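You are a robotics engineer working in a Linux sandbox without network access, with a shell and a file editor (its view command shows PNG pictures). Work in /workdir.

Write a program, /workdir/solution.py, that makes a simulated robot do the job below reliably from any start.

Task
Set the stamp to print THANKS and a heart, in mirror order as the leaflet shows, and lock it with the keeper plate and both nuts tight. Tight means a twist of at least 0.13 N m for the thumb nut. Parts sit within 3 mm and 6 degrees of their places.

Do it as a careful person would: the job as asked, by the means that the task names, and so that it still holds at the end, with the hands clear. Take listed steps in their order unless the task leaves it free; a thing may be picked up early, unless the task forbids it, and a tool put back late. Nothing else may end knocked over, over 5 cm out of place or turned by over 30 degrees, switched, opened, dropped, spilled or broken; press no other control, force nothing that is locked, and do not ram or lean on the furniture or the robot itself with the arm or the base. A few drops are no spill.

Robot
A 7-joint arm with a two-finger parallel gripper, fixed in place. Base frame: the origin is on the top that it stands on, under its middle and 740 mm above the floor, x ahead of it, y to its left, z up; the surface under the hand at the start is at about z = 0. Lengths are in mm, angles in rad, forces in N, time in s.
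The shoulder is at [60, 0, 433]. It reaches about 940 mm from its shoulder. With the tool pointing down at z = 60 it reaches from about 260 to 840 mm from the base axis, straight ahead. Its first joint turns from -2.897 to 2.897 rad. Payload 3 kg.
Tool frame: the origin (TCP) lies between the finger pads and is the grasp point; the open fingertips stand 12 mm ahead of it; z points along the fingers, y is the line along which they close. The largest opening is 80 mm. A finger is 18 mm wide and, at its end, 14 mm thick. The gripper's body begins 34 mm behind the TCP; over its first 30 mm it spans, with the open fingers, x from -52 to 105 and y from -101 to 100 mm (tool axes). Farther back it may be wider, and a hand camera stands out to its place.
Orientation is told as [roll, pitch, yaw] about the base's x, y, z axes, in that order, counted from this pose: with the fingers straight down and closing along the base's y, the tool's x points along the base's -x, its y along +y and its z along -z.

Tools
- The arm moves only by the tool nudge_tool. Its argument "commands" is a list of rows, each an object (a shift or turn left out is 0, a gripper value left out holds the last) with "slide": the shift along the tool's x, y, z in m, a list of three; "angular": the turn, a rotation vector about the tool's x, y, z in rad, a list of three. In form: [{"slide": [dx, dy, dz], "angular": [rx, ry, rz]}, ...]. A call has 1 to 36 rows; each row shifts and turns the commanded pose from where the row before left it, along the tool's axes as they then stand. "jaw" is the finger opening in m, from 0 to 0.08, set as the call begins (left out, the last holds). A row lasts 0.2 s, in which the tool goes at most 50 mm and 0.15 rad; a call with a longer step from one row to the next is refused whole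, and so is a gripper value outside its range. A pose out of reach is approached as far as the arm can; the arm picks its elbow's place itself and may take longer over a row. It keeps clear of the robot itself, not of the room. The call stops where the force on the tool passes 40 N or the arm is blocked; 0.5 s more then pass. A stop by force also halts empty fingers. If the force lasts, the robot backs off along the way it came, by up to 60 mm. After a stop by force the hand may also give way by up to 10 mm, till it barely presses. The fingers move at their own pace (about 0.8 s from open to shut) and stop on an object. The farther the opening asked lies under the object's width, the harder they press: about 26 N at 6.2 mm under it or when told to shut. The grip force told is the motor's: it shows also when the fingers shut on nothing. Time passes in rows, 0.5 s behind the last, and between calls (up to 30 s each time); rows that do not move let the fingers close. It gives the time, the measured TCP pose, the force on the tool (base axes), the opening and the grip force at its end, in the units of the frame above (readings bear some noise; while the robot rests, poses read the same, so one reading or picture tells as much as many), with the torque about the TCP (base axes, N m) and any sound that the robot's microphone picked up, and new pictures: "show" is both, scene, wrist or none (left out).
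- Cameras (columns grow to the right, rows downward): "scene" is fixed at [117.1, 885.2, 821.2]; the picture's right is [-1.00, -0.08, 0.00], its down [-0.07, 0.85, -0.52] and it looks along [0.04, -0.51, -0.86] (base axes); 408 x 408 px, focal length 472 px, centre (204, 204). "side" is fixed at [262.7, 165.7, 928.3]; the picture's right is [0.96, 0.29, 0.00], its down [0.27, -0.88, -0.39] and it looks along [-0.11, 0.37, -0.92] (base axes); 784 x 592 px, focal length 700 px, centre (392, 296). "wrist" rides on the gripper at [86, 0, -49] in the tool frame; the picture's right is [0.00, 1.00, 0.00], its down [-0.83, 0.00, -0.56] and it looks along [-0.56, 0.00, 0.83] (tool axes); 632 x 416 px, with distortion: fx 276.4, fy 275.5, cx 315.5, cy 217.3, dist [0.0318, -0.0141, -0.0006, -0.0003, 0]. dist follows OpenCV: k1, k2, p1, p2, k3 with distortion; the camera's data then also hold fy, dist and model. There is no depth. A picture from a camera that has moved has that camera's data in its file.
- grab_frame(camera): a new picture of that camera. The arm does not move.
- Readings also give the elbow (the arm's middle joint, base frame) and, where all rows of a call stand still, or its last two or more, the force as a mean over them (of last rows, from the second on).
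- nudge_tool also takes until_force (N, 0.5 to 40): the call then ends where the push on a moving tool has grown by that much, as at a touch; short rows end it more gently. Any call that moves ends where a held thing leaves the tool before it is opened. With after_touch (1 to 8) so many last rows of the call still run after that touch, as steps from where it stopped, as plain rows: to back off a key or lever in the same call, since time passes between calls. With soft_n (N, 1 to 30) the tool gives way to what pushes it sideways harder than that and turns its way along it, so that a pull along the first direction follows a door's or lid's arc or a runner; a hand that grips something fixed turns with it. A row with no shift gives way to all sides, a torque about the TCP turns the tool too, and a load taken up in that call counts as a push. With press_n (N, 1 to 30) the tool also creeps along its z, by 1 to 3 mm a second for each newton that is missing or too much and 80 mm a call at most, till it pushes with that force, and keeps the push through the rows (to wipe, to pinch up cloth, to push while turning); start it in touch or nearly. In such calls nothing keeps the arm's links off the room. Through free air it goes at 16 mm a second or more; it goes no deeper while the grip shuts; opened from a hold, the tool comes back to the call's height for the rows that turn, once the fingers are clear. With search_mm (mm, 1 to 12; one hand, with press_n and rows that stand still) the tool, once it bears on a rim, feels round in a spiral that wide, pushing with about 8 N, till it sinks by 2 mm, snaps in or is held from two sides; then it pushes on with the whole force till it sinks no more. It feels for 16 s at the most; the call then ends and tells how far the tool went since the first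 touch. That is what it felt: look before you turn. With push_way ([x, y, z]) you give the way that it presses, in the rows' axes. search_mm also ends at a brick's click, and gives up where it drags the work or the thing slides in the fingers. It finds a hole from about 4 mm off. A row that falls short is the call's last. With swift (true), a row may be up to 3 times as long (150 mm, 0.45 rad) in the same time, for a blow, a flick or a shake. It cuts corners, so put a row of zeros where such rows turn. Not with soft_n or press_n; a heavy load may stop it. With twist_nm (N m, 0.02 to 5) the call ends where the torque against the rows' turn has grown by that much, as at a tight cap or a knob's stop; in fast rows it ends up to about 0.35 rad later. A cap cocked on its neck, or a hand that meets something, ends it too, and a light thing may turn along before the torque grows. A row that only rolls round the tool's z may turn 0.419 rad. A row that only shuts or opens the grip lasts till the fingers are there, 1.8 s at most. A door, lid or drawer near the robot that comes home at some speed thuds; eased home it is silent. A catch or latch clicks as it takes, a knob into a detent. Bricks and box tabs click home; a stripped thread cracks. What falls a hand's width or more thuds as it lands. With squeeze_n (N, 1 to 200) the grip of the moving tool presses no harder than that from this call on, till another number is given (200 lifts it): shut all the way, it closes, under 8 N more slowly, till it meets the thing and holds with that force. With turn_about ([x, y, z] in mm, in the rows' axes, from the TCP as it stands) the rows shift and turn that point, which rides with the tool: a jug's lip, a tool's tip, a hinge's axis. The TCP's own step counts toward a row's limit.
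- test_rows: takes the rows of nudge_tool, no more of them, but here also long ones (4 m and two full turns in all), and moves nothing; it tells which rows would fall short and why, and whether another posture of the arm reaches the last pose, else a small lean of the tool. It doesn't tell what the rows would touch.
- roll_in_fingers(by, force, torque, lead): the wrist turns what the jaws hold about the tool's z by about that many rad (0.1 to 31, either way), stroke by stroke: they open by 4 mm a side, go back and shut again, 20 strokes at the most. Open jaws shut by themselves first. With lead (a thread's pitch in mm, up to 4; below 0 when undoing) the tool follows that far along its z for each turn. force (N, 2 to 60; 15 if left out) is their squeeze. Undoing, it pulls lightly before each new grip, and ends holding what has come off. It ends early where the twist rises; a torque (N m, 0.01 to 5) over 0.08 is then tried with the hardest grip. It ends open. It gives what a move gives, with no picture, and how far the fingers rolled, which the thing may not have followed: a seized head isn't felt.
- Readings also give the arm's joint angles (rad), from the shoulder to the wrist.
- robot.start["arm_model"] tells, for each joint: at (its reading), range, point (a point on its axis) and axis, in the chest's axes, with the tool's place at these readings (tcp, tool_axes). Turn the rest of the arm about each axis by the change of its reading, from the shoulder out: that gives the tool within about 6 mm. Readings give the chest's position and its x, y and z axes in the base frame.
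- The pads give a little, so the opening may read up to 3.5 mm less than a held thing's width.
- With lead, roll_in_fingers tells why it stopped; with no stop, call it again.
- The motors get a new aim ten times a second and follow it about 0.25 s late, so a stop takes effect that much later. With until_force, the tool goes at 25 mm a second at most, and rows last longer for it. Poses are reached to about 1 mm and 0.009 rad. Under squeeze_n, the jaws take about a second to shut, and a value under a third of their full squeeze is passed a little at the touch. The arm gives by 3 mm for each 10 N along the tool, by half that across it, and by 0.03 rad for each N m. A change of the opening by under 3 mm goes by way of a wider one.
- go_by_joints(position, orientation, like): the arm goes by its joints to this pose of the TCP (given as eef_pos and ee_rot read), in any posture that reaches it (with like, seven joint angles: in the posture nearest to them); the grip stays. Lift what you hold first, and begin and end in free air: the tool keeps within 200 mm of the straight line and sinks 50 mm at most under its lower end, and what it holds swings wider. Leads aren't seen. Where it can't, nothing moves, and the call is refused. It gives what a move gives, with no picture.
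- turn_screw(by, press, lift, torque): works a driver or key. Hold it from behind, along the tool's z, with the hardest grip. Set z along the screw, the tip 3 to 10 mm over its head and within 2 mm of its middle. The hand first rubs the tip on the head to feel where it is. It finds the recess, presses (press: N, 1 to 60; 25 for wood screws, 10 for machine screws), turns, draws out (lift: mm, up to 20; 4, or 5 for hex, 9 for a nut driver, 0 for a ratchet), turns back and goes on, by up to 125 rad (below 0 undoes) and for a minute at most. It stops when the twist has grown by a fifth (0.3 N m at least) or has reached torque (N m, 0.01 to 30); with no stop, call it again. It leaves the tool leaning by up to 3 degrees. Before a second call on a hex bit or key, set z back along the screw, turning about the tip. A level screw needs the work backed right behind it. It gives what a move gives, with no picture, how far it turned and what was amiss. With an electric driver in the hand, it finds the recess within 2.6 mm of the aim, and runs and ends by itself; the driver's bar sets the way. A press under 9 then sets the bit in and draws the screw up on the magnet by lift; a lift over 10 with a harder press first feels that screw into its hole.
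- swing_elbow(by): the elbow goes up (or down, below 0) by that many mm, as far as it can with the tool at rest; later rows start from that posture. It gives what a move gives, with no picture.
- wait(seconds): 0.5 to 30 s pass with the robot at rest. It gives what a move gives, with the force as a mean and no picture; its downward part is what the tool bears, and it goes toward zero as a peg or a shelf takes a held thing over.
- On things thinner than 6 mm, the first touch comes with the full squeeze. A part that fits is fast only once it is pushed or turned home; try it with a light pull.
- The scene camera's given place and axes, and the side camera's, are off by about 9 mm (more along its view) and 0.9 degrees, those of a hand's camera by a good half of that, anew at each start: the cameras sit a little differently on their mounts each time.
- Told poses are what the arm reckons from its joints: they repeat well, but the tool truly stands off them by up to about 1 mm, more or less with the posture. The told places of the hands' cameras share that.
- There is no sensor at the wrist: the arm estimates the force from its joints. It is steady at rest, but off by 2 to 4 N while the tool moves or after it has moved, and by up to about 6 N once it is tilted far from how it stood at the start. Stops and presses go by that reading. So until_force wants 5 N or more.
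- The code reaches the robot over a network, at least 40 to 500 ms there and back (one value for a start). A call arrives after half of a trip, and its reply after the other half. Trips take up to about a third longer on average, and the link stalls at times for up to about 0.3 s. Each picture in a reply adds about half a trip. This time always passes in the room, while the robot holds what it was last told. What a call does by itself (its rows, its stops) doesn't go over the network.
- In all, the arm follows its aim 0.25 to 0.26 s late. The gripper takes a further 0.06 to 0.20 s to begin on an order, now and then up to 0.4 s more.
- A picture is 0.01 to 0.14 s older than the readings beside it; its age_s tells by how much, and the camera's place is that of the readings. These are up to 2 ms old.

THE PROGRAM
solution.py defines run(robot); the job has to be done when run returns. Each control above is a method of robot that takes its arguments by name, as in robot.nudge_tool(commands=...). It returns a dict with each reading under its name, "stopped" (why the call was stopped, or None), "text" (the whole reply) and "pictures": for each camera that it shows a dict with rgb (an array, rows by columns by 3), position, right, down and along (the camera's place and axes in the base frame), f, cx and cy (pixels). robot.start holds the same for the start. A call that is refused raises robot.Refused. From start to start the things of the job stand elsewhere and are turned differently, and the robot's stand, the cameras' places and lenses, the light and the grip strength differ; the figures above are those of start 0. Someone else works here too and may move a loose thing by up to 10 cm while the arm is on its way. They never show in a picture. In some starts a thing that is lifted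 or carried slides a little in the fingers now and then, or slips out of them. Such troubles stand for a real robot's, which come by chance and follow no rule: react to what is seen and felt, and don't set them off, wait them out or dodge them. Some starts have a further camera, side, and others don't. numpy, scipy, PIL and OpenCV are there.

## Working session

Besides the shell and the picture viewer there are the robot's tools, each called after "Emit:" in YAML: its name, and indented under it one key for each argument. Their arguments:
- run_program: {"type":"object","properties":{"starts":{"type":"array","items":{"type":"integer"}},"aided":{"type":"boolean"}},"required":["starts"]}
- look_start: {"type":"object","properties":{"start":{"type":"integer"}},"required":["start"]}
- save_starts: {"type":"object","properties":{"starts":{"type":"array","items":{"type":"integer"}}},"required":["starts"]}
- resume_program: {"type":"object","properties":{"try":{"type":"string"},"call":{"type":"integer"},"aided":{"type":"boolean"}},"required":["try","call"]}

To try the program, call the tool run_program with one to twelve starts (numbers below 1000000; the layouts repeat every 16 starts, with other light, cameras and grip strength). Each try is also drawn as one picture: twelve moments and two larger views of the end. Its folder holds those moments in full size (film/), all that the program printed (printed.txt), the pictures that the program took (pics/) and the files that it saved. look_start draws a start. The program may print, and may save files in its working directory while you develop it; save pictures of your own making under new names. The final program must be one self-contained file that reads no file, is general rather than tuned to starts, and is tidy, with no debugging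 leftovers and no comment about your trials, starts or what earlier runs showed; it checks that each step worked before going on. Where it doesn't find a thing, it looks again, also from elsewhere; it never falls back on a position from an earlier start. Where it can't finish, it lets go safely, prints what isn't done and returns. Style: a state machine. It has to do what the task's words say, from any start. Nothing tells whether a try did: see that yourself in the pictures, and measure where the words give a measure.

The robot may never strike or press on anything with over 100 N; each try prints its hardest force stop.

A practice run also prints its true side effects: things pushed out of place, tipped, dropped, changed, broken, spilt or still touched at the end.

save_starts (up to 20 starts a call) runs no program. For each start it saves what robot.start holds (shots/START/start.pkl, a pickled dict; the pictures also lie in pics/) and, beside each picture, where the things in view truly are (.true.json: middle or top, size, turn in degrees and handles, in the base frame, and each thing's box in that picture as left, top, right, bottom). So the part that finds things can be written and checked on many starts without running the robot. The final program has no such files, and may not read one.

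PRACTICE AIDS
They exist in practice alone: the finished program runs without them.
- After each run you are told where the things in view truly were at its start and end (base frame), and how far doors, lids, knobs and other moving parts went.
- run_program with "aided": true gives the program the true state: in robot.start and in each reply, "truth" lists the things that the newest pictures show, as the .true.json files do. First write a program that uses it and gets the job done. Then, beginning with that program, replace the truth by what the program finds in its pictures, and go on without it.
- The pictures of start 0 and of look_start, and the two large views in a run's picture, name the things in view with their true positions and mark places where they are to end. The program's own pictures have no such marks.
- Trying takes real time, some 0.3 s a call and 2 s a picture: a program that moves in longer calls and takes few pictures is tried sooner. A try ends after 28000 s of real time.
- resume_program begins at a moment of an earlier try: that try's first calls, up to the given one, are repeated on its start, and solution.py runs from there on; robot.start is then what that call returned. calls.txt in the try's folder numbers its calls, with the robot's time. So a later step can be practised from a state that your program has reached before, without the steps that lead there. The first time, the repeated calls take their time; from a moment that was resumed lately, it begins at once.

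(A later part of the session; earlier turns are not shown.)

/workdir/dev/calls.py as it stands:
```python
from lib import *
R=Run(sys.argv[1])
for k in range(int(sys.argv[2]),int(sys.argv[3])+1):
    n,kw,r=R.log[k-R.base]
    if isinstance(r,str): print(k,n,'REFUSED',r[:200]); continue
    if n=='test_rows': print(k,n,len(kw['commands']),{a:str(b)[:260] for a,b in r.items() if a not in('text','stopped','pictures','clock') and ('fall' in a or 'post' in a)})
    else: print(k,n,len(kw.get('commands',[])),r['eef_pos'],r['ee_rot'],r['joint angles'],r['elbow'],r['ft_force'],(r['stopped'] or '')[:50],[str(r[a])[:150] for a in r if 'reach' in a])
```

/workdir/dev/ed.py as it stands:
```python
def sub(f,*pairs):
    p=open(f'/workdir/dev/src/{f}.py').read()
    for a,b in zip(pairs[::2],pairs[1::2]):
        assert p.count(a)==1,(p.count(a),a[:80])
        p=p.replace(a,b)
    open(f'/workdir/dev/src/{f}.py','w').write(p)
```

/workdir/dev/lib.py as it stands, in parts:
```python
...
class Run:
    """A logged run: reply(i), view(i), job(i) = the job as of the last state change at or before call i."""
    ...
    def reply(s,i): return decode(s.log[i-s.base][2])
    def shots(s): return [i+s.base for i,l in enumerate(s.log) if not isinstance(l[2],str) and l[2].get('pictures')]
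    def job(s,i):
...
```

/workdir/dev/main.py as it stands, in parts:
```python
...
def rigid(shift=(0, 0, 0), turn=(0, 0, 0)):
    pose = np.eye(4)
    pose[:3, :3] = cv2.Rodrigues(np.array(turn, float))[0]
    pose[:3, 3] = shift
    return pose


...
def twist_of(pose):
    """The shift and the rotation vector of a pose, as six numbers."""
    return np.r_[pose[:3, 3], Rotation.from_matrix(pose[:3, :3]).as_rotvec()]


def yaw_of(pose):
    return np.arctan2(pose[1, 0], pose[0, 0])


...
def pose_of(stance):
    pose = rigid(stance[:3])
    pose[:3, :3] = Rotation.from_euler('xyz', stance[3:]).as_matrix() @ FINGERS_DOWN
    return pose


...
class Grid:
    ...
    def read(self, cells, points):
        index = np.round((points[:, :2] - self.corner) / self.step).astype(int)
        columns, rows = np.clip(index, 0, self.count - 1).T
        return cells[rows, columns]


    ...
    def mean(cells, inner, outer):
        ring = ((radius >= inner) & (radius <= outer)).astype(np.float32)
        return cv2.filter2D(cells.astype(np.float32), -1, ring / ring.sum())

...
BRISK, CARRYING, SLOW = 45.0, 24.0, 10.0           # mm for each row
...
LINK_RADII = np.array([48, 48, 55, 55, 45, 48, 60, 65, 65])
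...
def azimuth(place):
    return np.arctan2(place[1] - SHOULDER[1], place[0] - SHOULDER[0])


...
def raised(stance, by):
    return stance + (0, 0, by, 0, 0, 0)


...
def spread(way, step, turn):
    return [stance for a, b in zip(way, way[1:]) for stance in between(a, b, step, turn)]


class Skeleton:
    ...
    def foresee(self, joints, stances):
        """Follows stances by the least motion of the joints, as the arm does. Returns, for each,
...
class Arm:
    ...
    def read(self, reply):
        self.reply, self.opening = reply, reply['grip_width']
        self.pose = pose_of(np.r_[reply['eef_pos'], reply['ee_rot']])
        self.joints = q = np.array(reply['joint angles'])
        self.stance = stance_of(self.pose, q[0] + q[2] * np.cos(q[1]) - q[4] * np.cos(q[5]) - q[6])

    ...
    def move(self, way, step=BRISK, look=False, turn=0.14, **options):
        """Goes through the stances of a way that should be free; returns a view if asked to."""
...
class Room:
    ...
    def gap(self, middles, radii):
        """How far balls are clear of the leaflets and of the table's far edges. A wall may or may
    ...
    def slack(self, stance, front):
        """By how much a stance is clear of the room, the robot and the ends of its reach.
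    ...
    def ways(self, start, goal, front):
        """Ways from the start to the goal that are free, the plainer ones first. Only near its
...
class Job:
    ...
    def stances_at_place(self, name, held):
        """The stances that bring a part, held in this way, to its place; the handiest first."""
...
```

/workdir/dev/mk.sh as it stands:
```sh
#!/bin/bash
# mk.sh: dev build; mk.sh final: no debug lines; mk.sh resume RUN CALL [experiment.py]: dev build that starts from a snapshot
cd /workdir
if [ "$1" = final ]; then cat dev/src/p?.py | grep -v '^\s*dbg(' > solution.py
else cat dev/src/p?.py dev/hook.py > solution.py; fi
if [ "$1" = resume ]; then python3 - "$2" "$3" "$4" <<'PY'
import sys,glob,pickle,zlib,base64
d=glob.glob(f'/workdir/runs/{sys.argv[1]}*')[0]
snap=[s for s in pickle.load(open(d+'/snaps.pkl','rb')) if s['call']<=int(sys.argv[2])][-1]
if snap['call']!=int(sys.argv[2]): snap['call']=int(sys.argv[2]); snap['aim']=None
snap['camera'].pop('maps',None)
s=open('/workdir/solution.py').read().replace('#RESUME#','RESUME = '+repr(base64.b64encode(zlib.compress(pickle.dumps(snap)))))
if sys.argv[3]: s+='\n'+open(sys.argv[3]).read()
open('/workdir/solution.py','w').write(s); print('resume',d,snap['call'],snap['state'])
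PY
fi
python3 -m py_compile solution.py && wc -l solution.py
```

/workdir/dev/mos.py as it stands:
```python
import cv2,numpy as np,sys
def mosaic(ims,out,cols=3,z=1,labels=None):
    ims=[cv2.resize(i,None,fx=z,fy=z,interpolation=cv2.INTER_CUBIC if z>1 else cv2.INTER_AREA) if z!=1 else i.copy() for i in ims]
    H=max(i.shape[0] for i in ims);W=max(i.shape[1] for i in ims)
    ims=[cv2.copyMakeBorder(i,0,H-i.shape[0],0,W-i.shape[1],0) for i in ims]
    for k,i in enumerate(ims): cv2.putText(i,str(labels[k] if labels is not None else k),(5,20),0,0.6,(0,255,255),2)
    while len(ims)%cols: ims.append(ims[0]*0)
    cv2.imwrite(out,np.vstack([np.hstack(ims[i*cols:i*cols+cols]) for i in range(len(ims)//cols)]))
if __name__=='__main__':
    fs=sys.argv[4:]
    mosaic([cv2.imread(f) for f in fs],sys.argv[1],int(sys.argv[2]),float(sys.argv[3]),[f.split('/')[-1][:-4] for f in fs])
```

```bash
cd /workdir/dev; grep -n -A75 '^class Arm' old/p3.py | sed -n 1,90p
```

```text
48:class Arm:
49-    """Turns stances into rows for the robot, and keeps its readings."""
50-
51-    def __init__(self, robot):
52-        self.robot = robot
53-        self.camera = Camera(robot.start)
54-        self.read(robot.start)
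55-        self.aim = self.stance
56-
57-    def read(self, reply):
58-        self.reply = reply
59-        self.pose = pose_of(np.r_[reply['eef_pos'], reply['ee_rot']])
60-        self.joints = np.array(reply['joint angles'])
61-        self.stance = stance_of(self.pose, azimuth(self.pose[:3, 3]) - self.joints[6])
62-        self.opening = reply['grip_width']
63-
64-    def rows(self, stances):
65-        poses = [pose_of(stance) for stance in (self.aim, *stances)]
66-        steps = [twist_of(inv(a) @ b) for a, b in zip(poses, poses[1:])]
67-        return [{'slide': (step[:3] / 1000).tolist(), 'angular': step[3:].tolist()} for step in steps]
68-
69-    def spread(self, way, step, turn):
70-        return [stance for a, b in zip([self.aim, *way], way) for stance in between(a, b, step, turn)]
71-
72-    def nudge(self, stances, rests=0, **options):
73-        """One call of the robot. Returns None, or why it ended early."""
74-        self.read(self.robot.nudge_tool(commands=self.rows(stances) + [STILL] * rests, **options))
75-        stop = self.reply['stopped'] or next((key for key in self.reply if 'out of reach' in key), None)
76-        self.aim = self.stance if stop else stances[-1] if stances else self.aim
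77-        return stop
78-
79-    def move(self, way, step=BRISK, look=False, turn=0.14, **options):
80-        """Goes through the stances of a way that should be free; returns a view if asked to."""
81-        stances = self.spread(way, step, turn)
82-        for calls_left in range((len(stances) - 1) // 34, -1, -1):
83-            some, stances = stances[:34], stances[34:]
84-            last = {'show': 'wrist'} if look and not calls_left else {}
85-            stop = self.nudge(some, rests=int(not calls_left), **options, **last)
86-            if stop:
87-                raise Setback(stop)
88-        return View(self.camera, self.reply) if look else None
89-
90-    def settle(self, goal, within=0.55):
91-        """Goes to a nearby stance and trims away what it stands off."""
92-        self.move([goal], SLOW)
93-        allowed = np.array([within] * 2 + [max(within, 0.7)] + [0.006] * 3)
94-        for _ in range(3):
95-            off = goal - self.stance
96-            if (np.abs(off) <= allowed).all():
97-                break
98-            self.move([self.aim + 0.7 * off * (np.abs(off) > allowed)], SLOW)
99-
100-    def feel(self, shift, force, step=2.5):
101-        """Moves by a shift, but stops at a touch. Returns whether it touched."""
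102-        stop = self.nudge(between(self.aim, self.aim + np.r_[shift, 0, 0, 0], step, 1), until_force=force)
103-        if stop and 'force' not in stop:
104-            raise Setback(stop)
105-        return bool(stop)
106-
107-    def jaws(self, opening, **options):
108-        self.nudge([], rests=1, jaw=opening / 1000, **options)
109-
110-    def look(self):
111-        self.nudge([], rests=1, show='wrist')
112-        return View(self.camera, self.reply)
113-
114-    def can_follow(self, way):
115-        try:
116-            verdict = self.robot.test_rows(commands=self.rows(self.spread(way, 150, 0.6)[:36]))
117-        except self.robot.Refused:
118-            return False
119-        return not any('fall short' in key for key in verdict)
120-
121-
122-class Room:
123-    """What the arm has to keep clear of."""
```

```bash
cd /workdir/dev; cat > t25.py <<'E'
from lib import *
R=Run(sys.argv[1])
# dead-reckon the commanded pose from the rows and compare with the readings
cmd=None
for k,(n,kw,r) in enumerate(R.log):
    if isinstance(r,str) or n=='test_rows': continue
    meas=pose_of(np.r_[r['eef_pos'],r['ee_rot']])
    if cmd is None: cmd=meas; continue
    for c in kw.get('commands',[]):
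        cmd=cmd@rigid(np.array(c['slide'])*1000,c.get('angular',(0,0,0)))
    stop=r['stopped'] or any('out of reach' in a for a in r)
    if stop: cmd=meas
    if int(sys.argv[2])<=k<=int(sys.argv[3]):
        print(k,len(kw['commands']),{a:b for a,b in kw.items() if a!='commands'},'meas-cmd',(meas-cmd)[:3,3],np.degrees(twist_of(inv(cmd)@meas)[3:]),'STOP'*bool(stop),r['eef_pos'][2],r['ft_force'][2])
E
python3 t25.py 019_start2 405 472
```

```text
405 1 {'jaw': 0.0, 'squeeze_n': 10} meas-cmd [ 0.04  0.18 -0.76] [-0.11  0.17 -0.07]  37.7 -0.1
406 16 {} meas-cmd [ 0.54 -0.22 -1.09] [-0.    0.11  0.28]  36.4 3.2
407 1 {'jaw': 0.029} meas-cmd [-0.36 -0.52 -2.29] [ 0.    0.11 -0.17]  35.2 0.1
408 2 {} meas-cmd [-0.46 -0.32 -2.16] [ 0.    0.11 -0.29]  36.3 0.1
409 2 {} meas-cmd [-0.56 -0.42 -1.77] [ 0.    0.11 -0.29]  38.2 -0.4
410 12 {'show': 'wrist'} meas-cmd [-0.16 -0.02 -1.87] [-0.29  0.   -0.28]  38.1 0.3
411 2 {} meas-cmd [-0.06  0.29 -1.85] [-0.23  0.   -0.05]  36.0 0.8
412 2 {} meas-cmd [-0.06  0.09 -2.24] [-0.23  0.   -0.05]  36.9 1.4
413 2 {} meas-cmd [-0.06  0.09 -2.21] [-0.23  0.   -0.05]  37.6 1.1
414 1 {'jaw': 0.0, 'squeeze_n': 10} meas-cmd [ 0.04 -0.01 -2.21] [-0.23  0.   -0.05]  37.6 1.1
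415 16 {} meas-cmd [ 0.14 -0.11 -1.64] [-0.   -0.   -0.21]  37.2 0.5
416 1 {'jaw': 0.029} meas-cmd [ 0.14 -0.11 -1.74] [-0.   -0.   -0.27]  37.1 0.8
417 2 {} meas-cmd [ 0.14 -0.21 -1.95] [-0.   -0.   -0.27]  35.9 0.7
418 2 {} meas-cmd [ 0.04 -0.31 -2.31] [-0.   -0.   -0.27]  36.9 0.6
419 12 {'show': 'wrist'} meas-cmd [-0.16 -0.01 -2.31] [-0.11  0.23 -0.58]  36.9 -1.0
420 2 {} meas-cmd [ 0.1   0.31 -2.27] [-0.06  0.11 -0.46]  34.9 -0.2
421 2 {} meas-cmd [-0.    0.11 -2.35] [-0.11  0.11 -0.21]  36.4 0.4
422 2 {} meas-cmd [-0.    0.21 -2.89] [-0.11  0.11 -0.21]  36.4 0.5
423 2 {} meas-cmd [ 0.2   0.01 -2.62] [-0.11  0.11 -0.21]  37.2 0.2
424 1 {'jaw': 0.0, 'squeeze_n': 10} meas-cmd [ 0.3   0.01 -2.62] [-0.11  0.11 -0.21]  37.2 0.4
425 16 {} meas-cmd [ 0.3  -0.19 -2.35] [-0.11  0.   -0.32]  36.5 1.3
426 1 {'jaw': 0.029} meas-cmd [-0.1  -0.29 -2.55] [-0.11  0.   -0.26]  36.3 1.1
427 2 {} meas-cmd [-0.   -0.19 -2.57] [-0.11  0.   -0.26]  34.6 1.8
428 2 {} meas-cmd [-0.   -0.19 -2.66] [-0.11  0.   -0.26]  36.3 1.7
429 12 {'show': 'wrist'} meas-cmd [-0.   -0.09 -2.66] [-0.11  0.   -0.44]  36.3 0.2
430 2 {} meas-cmd [-0.27 -0.41 -3.17] [-0.11  0.   -0.33]  33.3 -0.2
431 2 {} meas-cmd [-0.27 -0.11 -3.08] [-0.11  0.   -0.33]  35.6 0.2
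432 2 {} meas-cmd [-0.07 -0.21 -2.69] [-0.11  0.   -0.22]  36.6 0.0
433 1 {'jaw': 0.0, 'squeeze_n': 10} meas-cmd [-0.07 -0.21 -2.79] [-0.11  0.   -0.22]  36.5 0.1
434 16 {} meas-cmd [ 0.73 -0.41 -2.92] [0.11 0.11 0.02]  35.4 1.0
435 1 {'jaw': 0.029} meas-cmd [-0.27 -0.71 -3.12] [ 0.11  0.11 -0.38]  35.2 0.4
436 2 {} meas-cmd [-0.27 -0.71 -3.27] [ 0.12  0.11 -0.49]  33.2 1.1
437 2 {} meas-cmd [-0.17 -0.81 -3.45] [ 0.11  0.11 -0.32]  35.3 1.7
438 12 {'show': 'wrist'} meas-cmd [ 0.13 -0.41 -3.95] [-0.    0.   -0.59]  34.8 -0.1
439 2 {} meas-cmd [-0.39 -0.13 -3.28] [-0.    0.   -0.36]  32.6 -0.4
440 2 {} meas-cmd [-0.29 -0.03 -3.47] [-0.    0.   -0.61]  34.7 -0.6
441 2 {} meas-cmd [-0.49  0.07 -3.3 ] [-0.   0.  -0.4]  35.7 0.1
442 1 {'jaw': 0.0, 'squeeze_n': 10} meas-cmd [-0.39  0.07 -3.4 ] [-0.   0.  -0.4]  35.6 0.2
443 16 {} meas-cmd [ 0.21 -0.23 -3.73] [ 0.11 -0.11 -0.21]  34.3 0.6
444 1 {'jaw': 0.029} meas-cmd [ 0.01 -0.43 -3.93] [ 0.11 -0.12 -0.73]  34.1 0.1
445 2 {} meas-cmd [ 0.01 -0.33 -3.88] [ 0.11 -0.12 -0.73]  32.0 0.2
446 2 {} meas-cmd [ 0.11 -0.23 -4.39] [ 0.11 -0.12 -0.73]  34.2 0.2
447 2 {} meas-cmd [-0.19 -0.43 -4.47] [ 0.11 -0.12 -0.73]  35.3 0.1
448 12 {'show': 'wrist'} meas-cmd [-0.39 -0.03 -3.97] [ 0.    0.11 -0.88]  35.8 -0.4
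449 2 {} meas-cmd [ 0.4  -0.27 -4.1 ] [-0.   0.  -0.7]  31.3 0.4
450 2 {} meas-cmd [-0.7  -0.37 -3.87] [-0.    0.   -0.68]  34.4 0.5
451 2 {} meas-cmd [-0.1  -0.07 -4.57] [-0.    0.   -0.68]  34.4 0.2
452 2 {} meas-cmd [-0.3  -0.17 -4.27] [-0.    0.   -0.68]  35.4 0.3
453 1 {'jaw': 0.0, 'squeeze_n': 10} meas-cmd [-0.4  -0.07 -4.27] [-0.    0.   -0.68]  35.4 0.4
454 16 {} meas-cmd [ 0.   -0.47 -4.  ] [-0.11  0.12 -0.61]  34.7 1.3
455 1 {'jaw': 0.029} meas-cmd [ 0.1  -0.57 -4.1 ] [-0.11  0.12 -0.73]  34.6 1.4
456 2 {} meas-cmd [-0.3  -0.27 -4.4 ] [ 0.    0.11 -0.73]  31.0 2.8
457 2 {} meas-cmd [-0.2  -0.47 -4.68] [ 0.    0.11 -0.72]  33.8 1.5
458 2 {} meas-cmd [-0.4  -0.47 -4.8 ] [ 0.    0.11 -0.72]  34.8 1.1
459 12 {'show': 'wrist'} meas-cmd [-0.1  -0.47 -4.7 ] [ 0.    0.17 -0.7 ]  34.9 -0.3
460 2 {} meas-cmd [-0.44 -0.18 -3.75] [ 0.    0.11 -0.53]  30.9 2.9
461 2 {} meas-cmd [-0.34 -0.18 -4.88] [ 0.    0.23 -0.89]  32.4 -0.4
462 2 {} meas-cmd [-0.14 -0.58 -4.86] [ 0.    0.23 -0.75]  34.0 -0.6
463 2 {} meas-cmd [-0.54  0.12 -4.96] [ 0.    0.23 -0.75]  33.9 0.2
464 1 {'jaw': 0.0, 'squeeze_n': 10} meas-cmd [-0.04 -0.08 -4.96] [-0.11  0.12 -0.75]  33.9 0.0
465 16 {} meas-cmd [-0.34 -0.38 -3.97] [-0.   -0.   -0.39]  34.4 -0.5
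466 1 {'jaw': 0.029} meas-cmd [-0.34 -0.38 -4.07] [-0.   -0.   -0.51]  34.3 -0.4
467 2 {} meas-cmd [-0.44  0.12 -3.55] [-0.   -0.   -0.51]  31.1 0.8
468 2 {} meas-cmd [-0.14  0.12 -4.04] [-0.   -0.   -0.86]  33.1 -0.5
469 2 {} meas-cmd [-0.14  0.12 -4.33] [-0.  -0.  -0.7]  33.9 -0.8
470 12 {'show': 'wrist'} meas-cmd [-0.44 -0.08 -4.33] [-0.23 -0.11 -1.06]  33.9 0.4
471 2 {} meas-cmd [0. 0. 0.] [ 0. -0.  0.] STOP 31.1 1.7
472 1 {'jaw': 0.0391} meas-cmd [0.  0.1 0. ] [-0.11 -0.06 -0.11]  31.1 1.6
```

```bash
cd /workdir/dev; cat > t26.py <<'E'
from lib import *
E=[];K=[]
for tag in sys.argv[1:]:
    R=Run(tag); prev=None
    for k,(n,kw,r) in enumerate(R.log):
        if isinstance(r,str) or n=='test_rows': continue
        meas=pose_of(np.r_[r['eef_pos'],r['ee_rot']])
        if prev is not None:
            cmd=prev; L=0;A=0
            for c in kw.get('commands',[]):
                cmd=cmd@rigid(np.array(c['slide'])*1000,c.get('angular',(0,0,0))); L+=norm(c['slide'])*1000; A+=norm(c.get('angular',[0]))
            stop=r['stopped'] or any('out of reach' in a for a in r)
            kind='stop' if stop else 'still' if L+A==0 else 'small' if L<6 and A<0.05 else 'turn' if L<6 else 'long'
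            if kind=='still' and 'jaw' in kw: kind='open' if kw['jaw']>0.005 else 'shut'
            E.append(np.r_[(meas-cmd)[:3,3],np.degrees(twist_of(inv(cmd)@meas)[3:])]); K.append(kind)
        prev=meas
E=np.array(E);K=np.array(K)
for kind in sorted(set(K)):
    e=E[K==kind]; print(kind,len(e),'mean',e.mean(0),'sd',e.std(0))
ok=(K[1:]!='stop')&(K[:-1]!='stop')
for kind in ('small','turn','long'):
    m=ok&(K[1:]==kind)
    print(kind,'lag1',[round(np.corrcoef(E[1:][m][:,i],E[:-1][m][:,i])[0,1],2) for i in range(6)])
E
python3 t26.py 019_start1 019_start2 019_start4 019_start5; python3 - <<'E'
import sys; sys.path.insert(0,'/workdir/dev')
from lib import *
R=Run('019_start2')
print(R.log[467][2]['text']); print(R.log[471][2]['text'])
E
```

```text
long 471 mean [-0.    0.01 -0.08 -0.    0.    0.  ] sd [0.43 0.48 0.56 0.13 0.13 0.14]
open 156 mean [-0.04 -0.   -0.23  0.02  0.   -0.11] sd [0.45 0.32 0.43 0.09 0.07 0.27]
shut 154 mean [-0.02  0.02 -0.01  0.01 -0.   -0.01] sd [0.27 0.19 0.19 0.07 0.06 0.1 ]
small 796 mean [-0.01 -0.01 -0.   -0.   -0.    0.02] sd [0.38 0.33 0.58 0.06 0.09 0.13]
stop 74 mean [ 0.44  0.26  5.27  0.01 -0.01 -0.08] sd [3.55 1.59 2.86 0.05 0.05 0.78]
turn 554 mean [ 0.02 -0.    0.01 -0.02  0.01 -0.  ] sd [0.35 0.3  0.23 0.13 0.14 0.26]
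small lag1 [np.float64(-0.38), np.float64(-0.31), np.float64(-0.51), np.float64(-0.26), np.float64(-0.31), np.float64(-0.26)]
turn lag1 [np.float64(-0.23), np.float64(-0.32), np.float64(-0.29), np.float64(-0.07), np.float64(-0.18), np.float64(-0.2)]
long lag1 [np.float64(-0.29), np.float64(-0.29), np.float64(-0.36), np.float64(-0.27), np.float64(-0.2), np.float64(-0.22)]
clock: 706.4
eef_pos: [92.1, 523.7, 31.1]
ee_rot: [0.0, 0.0, 0.105]
ft_force: [-0.7, -0.2, 0.8]
wrist_torque: [-0.2, -0.14, -0.16]
grip_width: 29.1
grip_force: 0.3
joint angles: [1.641, 0.789, -0.086, 2.155, 0.298, 0.209, 1.183]
elbow: [48.0, 282.2, 596.9]
joints allow a turn about the tool's z of: [1.396, -5.76]
chest position: [0.0, -0.1, 433.2]
chest axes: [[1.0, 0.0, 0.0], [0.0, 1.0, 0.0], [0.0, 0.0, 1.0]]
clock: 712.4
eef_pos: [91.8, 523.1, 31.1]
ee_rot: [0.002, -0.001, -1.962]
ft_force: [-1.7, -1.5, 1.7]
wrist_torque: [0.15, -0.15, -0.06]
grip_width: 29.1
grip_force: 0.1
joint angles: [0.892, 0.913, 0.496, 2.072, -1.075, 0.445, -2.079]
elbow: [214.1, 254.1, 569.1]
joints allow a turn about the tool's z of: [5.585, -1.571]
chest position: [0.0, -0.1, 433.2]
chest axes: [[1.0, 0.0, 0.0], [0.0, 1.0, 0.0], [0.0, 0.0, 1.0]]
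stops so far: 1, the hardest at 40 N
stopped in row 2: the force on the tool passed its limit at 40 N (the readings are from after the stop); the commanded pose is now the measured one
```

```bash
cd /workdir/dev; cat > t27.py <<'E'
from lib import *
for ds,da in ((9,9),(4,9),(4,4),(4,3),(5,3),(5,4)):
  out=[]
  for tag in sys.argv[1:]:
    R=Run(tag); cmd=None
    for k,(n,kw,r) in enumerate(R.log):
        if isinstance(r,str) or n=='test_rows': continue
        meas=pose_of(np.r_[r['eef_pos'],r['ee_rot']])
        if cmd is None: cmd=meas; continue
        for c in kw.get('commands',[]):
            cmd=cmd@rigid(np.round(c['slide'],ds)*1000,np.round(c.get('angular',(0,0,0)),da))
        if r['stopped'] or any('out of reach' in a for a in r): cmd=meas; continue
        out.append(np.r_[(meas-cmd)[:3,3],np.degrees(twist_of(inv(cmd)@meas)[3:])])
  out=np.array(out); print(ds,da,'mean',out.mean(0),'sd',out.std(0))
E
python3 t27.py 019_start1 019_start2 019_start4 019_start5
```

```text
9 9 mean [-0.16 -0.01 -1.78 -0.    0.01 -0.16] sd [0.53 0.45 1.93 0.15 0.19 0.29]
4 9 mean [-0.14 -0.01  0.05 -0.    0.01 -0.16] sd [0.52 0.44 0.49 0.15 0.19 0.29]
4 4 mean [-0.14 -0.01  0.05 -0.    0.01 -0.16] sd [0.53 0.44 0.49 0.15 0.19 0.3 ]
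4 3 mean [-0.16  0.05  0.07  0.01  0.02  0.14] sd [0.55 0.67 0.56 0.19 0.23 0.41]
5 3 mean [-0.18  0.05 -1.99  0.01  0.02  0.14] sd [0.56 0.7  2.19 0.19 0.23 0.41]
5 4 mean [-0.15 -0.01 -2.01 -0.    0.01 -0.16] sd [0.54 0.45 2.16 0.15 0.19 0.3 ]
```

```bash
cd /workdir/dev; cat ed.py; python3 - <<'E'
from ed import sub
sub('p3','''        poses = [pose_of(stance) for stance in (self.aim, *stances)]
        steps = [twist_of(inv(a) @ b) for a, b in zip(poses, poses[1:])]
        return [{'slide': (step[:3] / 1000).tolist(), 'angular': step[3:].tolist()} for step in steps]
''','''        """The robot takes slides in tenths of a mm, so each row makes up for the last one's rounding."""
        pose, rows = pose_of(self.aim), []
        for stance in stances:
            step = twist_of(inv(pose) @ pose_of(stance))
            slide, turn = step[:3].round(1), step[3:]
            rows.append({'slide': (slide / 1000).tolist(), 'angular': turn.tolist()})
            pose = pose @ rigid(slide, turn)
        return rows
''','''        self.aim = self.stance if stop else stances[-1] if stances else self.aim
''','''        goal = self.stance if stop else stances[-1] if stances else self.aim
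        self.aim = np.clip(goal, self.stance - PLAY, self.stance + PLAY)
''','''STILL = {'slide': [0, 0, 0]}
''','''STILL = {'slide': [0, 0, 0]}
PLAY = np.array([1.2] * 3 + [0.012] * 3)           # between the pose aimed at and the one reached
''')
E
cd ..; grep -n -A70 'STATE APPROACH heart' runs/019_start0/dbg.txt | cut -c1-200 | head -64
```

```text
def sub(f,*pairs):
    p=open(f'/workdir/dev/src/{f}.py').read()
    for a,b in zip(pairs[::2],pairs[1::2]):
        assert p.count(a)==1,(p.count(a),a[:80])
        p=p.replace(a,b)
    open(f'/workdir/dev/src/{f}.py','w').write(p)
210:[186] STATE APPROACH heart 380.8
211-[187]    grip [-75.53 478.88  23.06   0.    -0.25   2.79] False 17.7 35.7 9.35 1 7.63
212-[188]    measure heart [-77.18 479.12   0.21] -110.47 0.0 0.95
213-[188]    measure nut [-30.   513.23   0.2 ] 0.0 0.0 1.0
214-[188]    measure heart [-77.18 479.12   0.21] -110.49 0.0 0.95
215-[188]    measure nut [-30.01 513.22   0.2 ] 0.0 0.0 1.0
216-[188]    lumps [[-109, 206], [409, 242], [-372, 270], [432, 289]]
217-[188] STATE GRIP heart 386.1
218-[194]    shut [ 0.2   0.38  0.24 -0.    0.   -0.  ] 17.4 26.2
219-[194] STATE PUT_ASIDE heart 397.4
220-[195]    aside [-132.42  387.32   23.3     0.     -0.25    1.67] 0.0
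221-[199] SETBACK out of reach, approached as far as the arm can
222-[199] STATE RECOVER heart 408.6
223-[201] STATE CHOOSE heart 411.4
224:[201] STATE APPROACH heart 411.4
225-[201] STATE SEARCH heart 411.4
226-[201] STATE EXAMINE heart 411.4
227-[217]    measure heart [-132.16  390.31    0.2 ] -173.74 0.0 0.93
228-[217]    lumps [[-109, 206], [409, 242], [-372, 270], [432, 289]]
229:[217] STATE APPROACH heart 422.6
230-[218]    grip [-130.17  390.53   23.06    0.     -0.25    3.25] False 21.7 39.7 9.39 2 5.76
231-[219]    measure heart [-132.88  390.17    0.21] -174.04 0.0 0.93
232-[219]    measure heart [-132.87  390.15    0.21] -173.91 0.0 0.92
233-[219]    lumps [[-109, 206], [409, 242], [-372, 270], [432, 289]]
234-[219] STATE GRIP heart 428.0
235-[223]    shut [-0.61  0.52 -0.36 -0.    0.   -0.  ] 21.3 26.0
236-[223] STATE PUT_ASIDE heart 436.4
237-[224]    aside [-132.42  371.32   22.7     0.     -0.25    2.66] 0.0
238-[228]    measure heart [-134.03  371.9     0.21] 153.13 0.0 0.84
239-[228]    lumps [[-109, 206], [409, 242], [-372, 270], [432, 289]]
240:[228] STATE APPROACH heart 445.7
241-[229]    grip [-132.25  371.     21.2     0.      0.      2.67] True 21.7 39.7 0.59 2 21.98
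242-[230]    measure heart [-133.75  371.97    0.2 ] 153.51 0.0 0.88
243-[230]    measure heart [-133.75  371.97    0.2 ] 153.6 0.0 0.88
244-[230]    lumps [[-109, 206], [409, 242], [-372, 270], [432, 289]]
245-[230] STATE GRIP heart 449.3
246-[234]    shut [-0.04  0.23 -0.5   0.   -0.   -0.  ] 21.3 26.6
247-[234] STATE SET_BLOCK heart 457.8
248-[234] SETBACK no way for the hand to the frame
249-[234] STATE RECOVER heart 457.8
250-[236] STATE PUT_ASIDE heart 461.0
251-[237]    aside [-132.42  371.32   20.7     0.      0.      2.68] 0.0
252-[241]    measure heart [-133.8   373.13    0.2 ] 154.28 0.0 0.93
253-[241]    lumps [[-109, 206], [409, 242], [-372, 270], [432, 289]]
254:[241] STATE APPROACH heart 469.4
255-[242]    grip [-132.    372.27   21.2     0.      0.      2.69] True 21.7 39.7 0.59 1 21.97
256-[243]    measure heart [-133.93  373.04    0.21] 153.67 0.0 0.92
257-[243]    measure heart [-133.93  373.04    0.21] 153.64 0.0 0.92
258-[243]    lumps [[-109, 206], [409, 242], [-372, 270], [432, 289]]
259-[243] STATE GRIP heart 472.0
260-[249]    shut [ 0.14 -0.45 -0.7   0.   -0.    0.  ] 21.3 26.4
261-[249] STATE SET_BLOCK heart 483.1
262-[249] SETBACK no way for the hand to the frame
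263-[249] STATE RECOVER heart 483.1
264-[251] STATE PUT_ASIDE heart 486.3
265-[252]    aside [-132.42  371.32   20.5     0.      0.      2.68] 0.0
266-[256]    measure heart [-134.31  371.4     0.2 ] 154.01 0.0 0.8
267-[256]    lumps [[-109, 206], [409, 242], [-372, 270], [432, 289]]
268:[256] STATE APPROACH heart 495.0
269-[257]    grip [-132.51  370.53   21.2     0.      0.      2.69] True 21.7 39.7 0.59 1 21.73
270-[258]    measure heart [-134.19  371.57    0.2 ] 153.07 0.0 0.89
271-[258]    measure heart [-134.19  371.57    0.2 ] 153.02 0.0 0.9
272-[258]    lumps [[-109, 206], [409, 242], [-372, 270], [432, 289]]
273-[258] STATE GRIP heart 497.5
```

```bash
cd /workdir/dev; python3 calls.py 019_start0 186 202 | cut -c1-230; cat > t28.py <<'E'
from lib import *
R=Run('019_start0'); j=R.job(234)
print('joints',j.arm.joints,'stance',j.arm.stance, j.arm.skeleton.ranges.T)
print('frame',j.frame.place,np.degrees(yaw_of(j.frame.pose)),[ (p[:2,3].round(),round(np.degrees(yaw_of(p))),round(l),round(r)) for p,l,r in j.room.leaflets])
for st in j.stances_at_place('heart',j.held):
    print('place',st,j.room.slack(st,j.front()))
    goal=raised(st,38); print(j.room.slack(goal,j.front()))
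    front=j.front(); floor=min(0,j.room.slack(goal,front),j.room.slack(st,front))
    for way in itertools.islice(j.room.ways(j.arm.stance,goal,front),10):
        sp,balls=j.arm.skeleton.foresee(j.arm.joints,spread([j.arm.stance,*way,st,st],22,0.08))
        print(len(way),[w[[0,1,2,5]].round(1).tolist() for w in way],sp.min().round(2),sp[0].round(2),sp[-1].round(2),j.room.gap(balls,LINK_RADII).round(1),j.room.gap(balls[-1],LINK_RADII).round(1))
E
python3 t28.py
```

```text
186 nudge_tool 3 [27.4, 470.3, 89.4] [0.0, 0.003, 0.738] [2.196, 0.625, -0.417, 2.351, 0.869, 0.319, 0.269] [-56.7, 218.9, 644.8] [-2.1, 1.7, 0.5]  []
187 test_rows 5 {}
188 nudge_tool 16 [-63.7, 475.3, 71.4] [-0.003, -0.248, 2.785] [1.428, 0.675, 0.358, 2.389, 0.276, -0.012, -1.363] [67.9, 259.0, 630.9] [-0.9, -0.1, 2.4]  []
189 nudge_tool 4 [-69.3, 476.5, 47.5] [-0.002, -0.248, 2.784] [1.45, 0.752, 0.342, 2.346, 0.267, -0.047, -1.36] [65.2, 274.0, 610.1] [-1.7, -0.2, 1.8]  []
190 nudge_tool 11 [-75.2, 478.8, 22.2] [-0.002, -0.248, 2.784] [1.475, 0.834, 0.325, 2.293, 0.255, -0.079, -1.354] [60.9, 288.0, 588.1] [-1.7, -0.7, 3.0]  []
191 nudge_tool 2 [-75.2, 478.8, 22.2] [-0.002, -0.248, 2.784] [1.475, 0.834, 0.326, 2.293, 0.255, -0.079, -1.354] [60.9, 288.0, 588.1] [-1.2, -0.8, 2.7]  []
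192 nudge_tool 2 [-75.2, 478.8, 22.2] [-0.002, -0.248, 2.784] [1.475, 0.834, 0.326, 2.293, 0.255, -0.079, -1.354] [60.9, 288.0, 588.1] [-1.7, 0.3, 1.9]  []
193 nudge_tool 2 [-75.1, 478.8, 23.3] [-0.002, -0.248, 2.784] [1.475, 0.831, 0.326, 2.295, 0.255, -0.077, -1.354] [61.0, 287.1, 587.9] [-0.5, -0.2, 1.9]  []
194 nudge_tool 1 [-75.1, 478.8, 23.3] [-0.002, -0.248, 2.784] [1.475, 0.831, 0.326, 2.295, 0.255, -0.077, -1.354] [61.0, 287.1, 587.9] [-0.4, 0.2, 1.6]  []
195 test_rows 6 {}
196 nudge_tool 19 [-132.3, 387.8, 36.5] [-0.005, -0.248, 1.674] [1.845, 0.817, 0.368, 2.438, 0.888, -0.48, -0.473] [-45.1, 263.9, 593.0] [0.8, 0.6, -0.1]  []
197 nudge_tool 9 [-132.4, 388.2, 23.2] [-0.005, -0.248, 1.674] [1.838, 0.864, 0.368, 2.414, 0.859, -0.501, -0.463] [-44.9, 272.1, 579.9] [0.0, -1.1, 0.6] stopped in row 7: the force on the tool changed by []
198 nudge_tool 1 [-132.4, 388.2, 23.1] [-0.005, -0.248, 1.674] [1.838, 0.864, 0.368, 2.414, 0.86, -0.501, -0.463] [-44.9, 272.1, 579.9] [1.0, -0.9, -0.2]  []
199 nudge_tool 3 [-130.8, 376.3, 69.0] [-0.006, -0.25, 1.674] [1.702, 0.764, 0.546, 2.477, 1.082, -0.538, -0.677] [-18.0, 262.0, 611.9] [-1.5, -0.8, 1.3]  ["row 2 (row 2: the arm would meet the robot's body; short by 8.0 mm and 0.
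200 nudge_tool 1 [-131.0, 376.3, 68.9] [-0.005, -0.248, 1.674] [1.703, 0.764, 0.545, 2.475, 1.086, -0.534, -0.681] [-18.0, 261.0, 611.9] [-1.0, 0.8, 2.2]  []
201 nudge_tool 3 [-131.0, 376.3, 68.9] [-0.005, -0.248, 1.674] [1.703, 0.764, 0.545, 2.475, 1.086, -0.534, -0.681] [-18.0, 261.0, 611.9] [-0.5, -0.1, 1.2]  ["row 1 (row 1: the arm would meet the robot's body; short by 20.0 mm and 
202 test_rows 1 {'would fall short': 'row 1 (row 1: joint 5, 6 at its end (1 is at the shoulder); short by 35.0 mm and 0.122 rad; another posture of the arm reaches the last pose)'}
joints [ 1.82  0.92  0.37  1.99  2.29 -0.39 -2.96] stance [-132.    371.3    20.7     0.     -0.      2.68] [[-2.86 -1.73 -2.86  0.1  -2.86 -0.58 -3.65]
 [ 2.86  1.73  2.86  3.04  2.86  3.12  2.08]]
frame [ 54.79 495.1    0.2 ] 42.407325390991694 [(array([-308.,  335.]), 43, 174, 594)]
place [ 13.21 457.12  28.7    0.    -0.     0.74] 24.74798208012764
24.74798208012764
2 [[-132.0, 371.3, 66.7, 2.7], [13.2, 457.1, 66.7, 0.7]] -0.13 0.19 -0.13 21.6 25.5
3 [[-132.0, 371.3, 66.7, 2.7], [13.2, 457.1, 66.7, 2.7], [13.2, 457.1, 66.7, 0.7]] -0.11 0.19 -0.11 21.4 25.4
3 [[-132.0, 371.3, 66.7, 2.7], [-132.0, 371.3, 66.7, 0.7], [13.2, 457.1, 66.7, 0.7]] -0.24 0.19 -0.14 21.7 25.5
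3 [[-132.0, 371.3, 66.7, 2.7], [-67.4, 442.0, 66.7, 1.7], [13.2, 457.1, 66.7, 0.7]] -0.12 0.19 -0.11 18.5 25.4
4 [[-132.0, 371.3, 66.7, 2.7], [-151.3, 408.6, 66.7, 2.7], [13.2, 457.6, 66.7, 0.7], [13.2, 457.1, 66.7, 0.7]] -0.11 0.19 -0.1 14.7 25.4
4 [[-132.0, 371.3, 66.7, 2.7], [-67.4, 442.0, 66.7, 2.7], [-67.4, 442.0, 66.7, 0.7], [13.2, 457.1, 66.7, 0.7]] -0.14 0.19 -0.1 16.8 25.4
3 [[-132.0, 371.3, 66.7, 2.7], [-45.2, 365.1, 66.7, 1.7], [13.2, 457.1, 66.7, 0.7]] -0.16 0.19 -0.15 21.8 25.6
4 [[-132.0, 371.3, 66.7, 2.7], [-114.5, 337.5, 66.7, 2.7], [21.3, 378.0, 66.7, 0.7], [13.2, 457.1, 66.7, 0.7]] -0.19 0.19 -0.18 21.8 25.7
4 [[-132.0, 371.3, 66.7, 2.7], [-45.2, 365.1, 66.7, 2.7], [-45.2, 365.1, 66.7, 0.7], [13.2, 457.1, 66.7, 0.7]] -0.26 0.19 -0.2 21.8 25.8
4 [[-132.0, 371.3, 66.7, 2.7], [-132.0, 371.3, 120.0, 2.7], [13.2, 457.1, 120.0, 0.7], [13.2, 457.1, 66.7, 0.7]] -0.13 0.19 -0.11 21.7 25.4
```

View /workdir/start0/pics/000_scene.png

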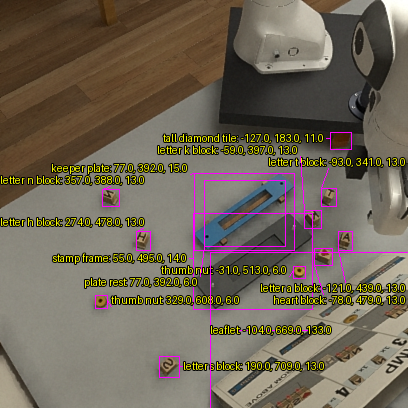

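```bash
cd /workdir/dev; python3 - <<'E'
from lib import *
for s in (0,1,2,4,5,7):
    R=Run(f'019_start{s}')
    Q=np.array([r['joint angles'] for n,kw,r in R.log if not isinstance(r,str) and 'joint angles' in r])
    print(s,'min',Q.min(0),'max',Q.max(0),'last',Q[-1])
E
python3 calls.py 019_start0 202 234 | cut -c1-190 | grep -v "would fall" | head -24
```

```text
0 min [ 1.04 -0.18 -0.8   0.96 -0.61 -0.54 -3.05] max [2.32 1.4  0.81 2.67 2.38 1.39 1.93] last [ 1.62  0.83  0.6   2.08  2.17 -0.53 -2.92]
1 min [-0.53 -0.19 -0.34  1.93 -2.39 -0.41 -2.2 ] max [2.13 0.91 0.87 2.84 1.16 1.35 1.49] last [0.67 0.32 0.13 2.53 0.03 0.43 0.31]
2 min [ 0.69 -0.13 -0.68  0.76 -1.97 -0.27 -2.73] max [1.9  1.57 0.56 2.61 0.83 1.44 1.55] last [ 1.09  0.69  0.35  1.9  -0.56  0.72 -0.74]
4 min [ 0.01 -0.18 -0.12  1.71 -2.43 -0.15 -2.31] max [2.09 1.13 0.98 2.66 0.06 1.35 2.06] last [ 1.01  0.41  0.55  2.46 -0.57  0.53  0.03]
5 min [ 0.02 -0.34 -0.4   1.75 -2.56 -0.38 -2.86] max [2.35 1.02 0.81 2.79 0.92 1.34 1.59] last [ 1.86  0.31 -0.26  2.69 -0.45  0.16 -1.09]
7 min [-0.75 -0.46 -0.39  1.47 -2.81 -0.32 -3.41] max [2.21 1.19 2.13 2.83 0.66 1.35 1.4 ] last [ 0.13 -0.46  0.89  2.21  0.5   0.82 -3.41]
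216 test_rows 3 {}
217 nudge_tool 9 [-104.0, 332.9, 173.3] [-0.002, -0.15, 2.039] [1.426, 0.424, 0.813, 2.471, 2.131, -0.386, -2.061] [27.1, 189.2, 698.0] [-2.0, -1.2, 0.1]  []
218 test_rows 5 {}
219 nudge_tool 13 [-117.5, 392.1, 71.6] [-0.003, -0.249, -3.032] [1.911, 0.574, 0.157, 2.424, 1.208, 0.159, -2.409] [-32.1, 221.9, 654.1] [0.9, -1.4, 0.4]  []
220 nudge_tool 4 [-124.6, 391.0, 47.8] [-0.002, -0.249, -3.042] [1.901, 0.658, 0.187, 2.365, 1.293, 0.122, -2.482] [-37.9, 239.1, 634.0] [-0.8, 0.4, 1.8]  []
221 nudge_tool 11 [-131.7, 390.8, 22.5] [-0.002, -0.25, -3.04] [1.864, 0.752, 0.236, 2.297, 1.351, 0.075, -2.559] [-38.0, 257.2, 608.9] [0.6, 1.3, 1.2]  []
222 nudge_tool 2 [-131.5, 390.8, 22.6] [-0.002, -0.249, -3.042] [1.864, 0.75, 0.236, 2.297, 1.351, 0.073, -2.559] [-38.0, 257.2, 608.9] [-0.8, 0.5, 1.4]  []
223 nudge_tool 1 [-131.5, 390.9, 22.7] [-0.002, -0.249, -3.042] [1.864, 0.75, 0.237, 2.297, 1.351, 0.073, -2.559] [-38.0, 257.2, 608.9] [-1.0, 1.4, 2.1]  []
224 test_rows 4 {}
225 nudge_tool 11 [-132.5, 371.4, 36.4] [-0.002, -0.252, 2.663] [2.077, 0.709, 0.084, 2.26, 2.126, 0.082, -2.648] [-75.9, 230.8, 619.1] [0.0, 0.6, 1.3]  []
226 nudge_tool 9 [-132.7, 371.1, 22.6] [-0.002, -0.252, 2.663] [2.11, 0.749, 0.051, 2.234, 2.159, 0.108, -2.674] [-84.9, 233.8, 609.0] [-0.7, 1.7, 2.2] stopped in row 7: the force on the too
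227 nudge_tool 1 [-132.6, 371.1, 22.5] [-0.002, -0.252, 2.663] [2.11, 0.749, 0.049, 2.234, 2.159, 0.108, -2.674] [-85.1, 234.0, 608.0] [-0.5, 1.5, 0.3]  []
228 nudge_tool 3 [-120.4, 365.3, 76.2] [-0.002, -0.252, 2.663] [1.995, 0.576, 0.159, 2.374, 2.002, 0.045, -2.541] [-50.9, 214.1, 654.0] [0.4, 0.1, 1.1]  []
229 test_rows 3 {}
230 nudge_tool 4 [-131.9, 371.3, 71.6] [0.002, -0.005, 2.669] [1.751, 0.81, 0.438, 2.039, 2.379, -0.456, -3.037] [-25.2, 269.9, 596.9] [-1.7, 1.2, -0.5]  []
231 nudge_tool 4 [-131.8, 371.3, 47.6] [0.001, -0.005, 2.677] [1.784, 0.864, 0.407, 2.016, 2.335, -0.422, -3.002] [-32.9, 276.2, 581.2] [-1.0, 0.7, 1.4]  []
232 nudge_tool 11 [-132.1, 371.3, 20.6] [0.001, -0.004, 2.677] [1.822, 0.925, 0.37, 1.984, 2.293, -0.387, -2.958] [-43.1, 282.0, 561.9] [-0.6, 0.9, 0.8]  []
233 nudge_tool 2 [-132.0, 371.3, 20.7] [0.001, -0.004, 2.677] [1.822, 0.923, 0.37, 1.986, 2.293, -0.387, -2.958] [-43.1, 282.0, 561.9] [-1.0, 0.0, 0.9]  []
234 nudge_tool 1 [-132.0, 371.3, 20.7] [0.001, -0.004, 2.677] [1.822, 0.923, 0.37, 1.986, 2.293, -0.387, -2.958] [-43.1, 282.0, 561.9] [-1.4, -0.2, 0.3]  []
```

```bash
cd /workdir; cat > dev/x8.py <<'E'
def experiment(job):
    arm=job.arm
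    def tell(t): print(t, arm.stance.round(2), arm.joints.round(2), arm.reply['elbow'], arm.reply['clock'], arm.reply['stopped'])
    tell('start')
    arm.move([raised(arm.aim,60)],CARRYING); tell('up')
    for by in (100,100):
        r=job.robot.swing_elbow(by=by); arm.read(r); tell('swing'); print([k for k in r if k not in ('text',)][-3:])
    arm.aim=arm.stance
    arm.move([raised(arm.aim,200)],CARRYING); tell('up')
    r=job.robot.swing_elbow(by=200); arm.read(r); tell('swing'); arm.aim=arm.stance
    q=arm.joints; like=[azimuth(arm.stance),0.2,0,2.3,0,0.6,azimuth(arm.stance)-arm.stance[5]]
    r=job.robot.go_by_joints(position=arm.reply['eef_pos'],orientation=arm.reply['ee_rot'],like=[float(x) for x in like]); arm.read(r); tell('joints'); print(r['text'][-300:])
E
dev/mk.sh resume 019_start0 234 dev/x8.py
```

```text
resume /workdir/runs/019_start0 234 RECOVER
2121 solution.py
```

Emit:
resume_program:
  try: "019_start0"
  call: 234

```text
start 0: the program crashed; ended at 464 s after 4 calls; force stops 0; side effects: ts heart is still touched; picture: runs/020_start0/film.png
truly, at the start (base frame, mm): stamp frame middle [55.0, 495.0, 14.0], turned 43.0 degrees; letter t block middle [-93.0, 341.0, 13.0], turned 156.0 degrees; letter h block middle [274.0, 478.0, 13.0], turned 168.0 degrees; letter a block middle [-121.0, 439.0, 13.0], turned 164.0 degrees; letter n block middle [357.0, 388.0, 13.0], turned -107.0 degrees; letter k block middle [-59.0, 397.0, 13.0], turned -144.0 degrees; letter s block middle [190.0, 709.0, 13.0], turned 139.0 degrees; heart block middle [-78.0, 479.0, 13.0], turned -110.0 degrees; keeper plate middle [77.0, 392.0, 15.0], turned 44.0 degrees; thumb nut middle [-31.0, 513.0, 6.0], turned -39.0 degrees;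 thumb nut middle [329.0, 608.0, 6.0], turned -148.0 degrees; leaflet middle [-104.0, 669.0, 133.0], turned 42.0 degrees; plate rest middle [77.0, 392.0, 6.0], turned 44.0 degrees; tall diamond tile middle [-240.0, 296.0, 11.0], turned 50.0 degrees; low diamond tile middle [-183.0, 240.0, 7.0], turned 38.0 degrees; tall diamond tile middle [-127.0, 183.0, 11.0], turned 47.0 degrees
truly, at the end (base frame, mm): stamp frame middle [55.0, 495.0, 14.0], turned 43.0 degrees; letter t block middle [95.0, 532.0, 21.0], turned 43.0 degrees; letter h block middle [82.0, 520.0, 21.0], turned 42.0 degrees; letter a block middle [69.0, 508.0, 21.0], turned 42.0 degrees; letter n block middle [55.0, 495.0, 21.0], turned 42.0 degrees; letter k block middle [41.0, 483.0, 21.0], turned 42.0 degrees; letter s block middle [28.0, 471.0, 21.0], turned 42.0 degrees; heart block middle [-134.0, 371.0, 172.0], turned 153.0 degrees; keeper plate middle [77.0, 392.0, 15.0], turned 44.0 degrees; thumb nut middle [-31.0, 513.0, 6.0], turned -39.0 degrees; thumb nut middle [329.0, 608.0, 6.0], turned -148.0 degrees; tall diamond tile middle [-240.0, 296.0, 11.0], turned 50.0 degrees; low diamond tile middle [-183.0, 240.0, 7.0], turned 38.0 degrees; tall diamond tile middle [-127.0, 183.0, 11.0], turned 47.0 degrees; plate rest middle [77.0, 392.0, 6.0], turned 44.0 degrees; low diamond tile middle [-310.0, 226.0, 7.0], turned 48.0 degrees
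start [-132.    371.     20.5     0.     -0.      2.68] [ 1.82  0.92  0.37  1.99  2.29 -0.39 -2.96] [-43.1, 282.1, 562.0] 457.8 None
up [-131.4   371.6    80.9     0.     -0.      2.68] [ 1.72  0.79  0.47  2.05  2.37 -0.47 -3.04] [-19.0, 268.0, 602.0] 459.6 None
swing [-131.4   371.6    80.8     0.     -0.      2.68] [ 1.72  0.79  0.47  2.05  2.37 -0.47 -3.04] [-19.0, 268.0, 602.0] 460.9 None
['chest position', 'chest axes', 'pictures']
swing [-131.4   371.6    80.8     0.     -0.      2.68] [ 1.72  0.79  0.47  2.05  2.37 -0.47 -3.04] [-19.0, 268.0, 602.0] 462.1 None
['chest position', 'chest axes', 'pictures']
Traceback (most recent call last):
  File "solution.py", line 2104, in run
    if 'experiment' in globals(): experiment(_JOB)
                                  ~~~~~~~~~~^^^^^^
  File "solution.py", line 2118, in experiment
    arm.move([raised(arm.aim,200)],CARRYING); tell('up')
    ~~~~~~~~^^^^^^^^^^^^^^^^^^^^^^^^^^^^^^^^
  File "solution.py", line 964, in move
    raise Setback(stop)
<run_path>.Setback: out of reach, approached as far as the arm can
```

```bash
cd /workdir; grep -n -B8 -A22 'DROPPED' runs/019_start7/dbg.txt | cut -c1-170 | tail -36; cd dev; cat show.py; python3 -c "
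from lib import *
R=Run('019_start7'); print(R.shots()[-14:])"
```

```text
211-[197]    lumps [[447, 229]]
212-[197] STATE GRIP heart 358.2
213-[201]    shut [ 0.03  0.22 -0.52  0.   -0.    0.  ] 21.5 22.7
214-[201] STATE SET_BLOCK heart 365.8
--
243-[225]    measure nut [118.01 610.96   0.02] -0.0 0.0 0.96
244-[225]    lumps [[447, 229]]
245-[225] STATE GRIP nut 410.6
246-[233]    shut [ 0.08 -0.06 -0.58 -0.    0.   -0.  ] 20.4 23.0
247-[233] STATE PUT_ASIDE nut 423.4
248-[234]    aside [238.93 437.1   16.3    0.    -0.25   1.72] 0.0
249-[235] SETBACK stopped in row 11: the held thing left the tool; the commanded pose is now the measured one
250-[235] STATE RECOVER nut 426.8
251:[236]    DROPPED [216.67 470.14  46.52   1.  ]
252-[237] STATE EXAMINE nut 429.3
253-[239]    lumps [[447, 229]]
254-[239] STATE APPROACH nut 431.6
255-[239] STATE SEARCH nut 431.6
256-[239] STATE EXAMINE nut 431.6
257-[241]    lumps [[447, 229], [99, 608]]
258-[241] STATE APPROACH nut 434.2
259-[241] STATE SEARCH nut 434.2
260-[241] STATE EXAMINE nut 434.2
261-[243]    measure nut [216.34 618.63   0.02] -0.0 0.0 0.84
262-[243]    measure nut [216.34 618.64   0.02] -0.0 0.0 0.84
263-[243]    lumps [[447, 229], [96, 613]]
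264-[245]    measure nut [ 96.33 615.87   0.02] -0.0 0.0 0.56
265-[245]    lumps [[447, 229], [95, 614]]
266-[247]    measure nut [216.12 618.94   0.02] -0.0 0.0 0.95
267-[247]    measure nut [216.12 618.94   0.02] -0.0 0.0 0.95
268-[247]    lumps [[447, 229], [94, 615]]
269-[247]    pose [ 93.   613.86   9.94] 92.63 9.92 0.85 0.87
270-[247] STATE APPROACH nut 445.6
271-[248]    grip [216.12 618.94  15.02   0.     0.     4.71] True 20.4 37.4 1.04 1 9.91
272-[249]    measure nut [216.04 618.7    0.02] -0.0 0.0 0.96
273-[249]    measure nut [216.05 618.71   0.02] -0.0 0.0 0.95
"""show.py RUN zoom cols call[:x,y,z[:half]] ... -> /tmp/a.png"""
from lib import *
R=Run(sys.argv[1]); z=float(sys.argv[2]); ims=[]
for a in sys.argv[4:]:
    p=a.split(':'); i=int(p[0]); v=R.view(i); im=bgr(v)
    if len(p)>1:
        u=v.project(np.array([eval(p[1])],float))[0]; h=int(p[2]) if len(p)>2 else 60
        im=cv2.getRectSubPix(im,(2*h,2*h),tuple(u.tolist()))
    im=cv2.resize(im,None,fx=z,fy=z,interpolation=cv2.INTER_CUBIC); cv2.putText(im,str(i),(3,14),0,.5,(0,255,255)); ims.append(im)
c=int(sys.argv[3]); H=max(i.shape[0] for i in ims); W=max(i.shape[1] for i in ims)
out=np.zeros((H*((len(ims)+c-1)//c),W*c,3),np.uint8)
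for k,im in enumerate(ims): out[k//c*H:k//c*H+im.shape[0],k%c*W:k%c*W+im.shape[1]]=im
cv2.imwrite('/tmp/a.png',out); print(R.shots())
[364, 370, 374, 378, 382, 386, 391, 393, 395, 397, 399, 401, 403, 405]
```

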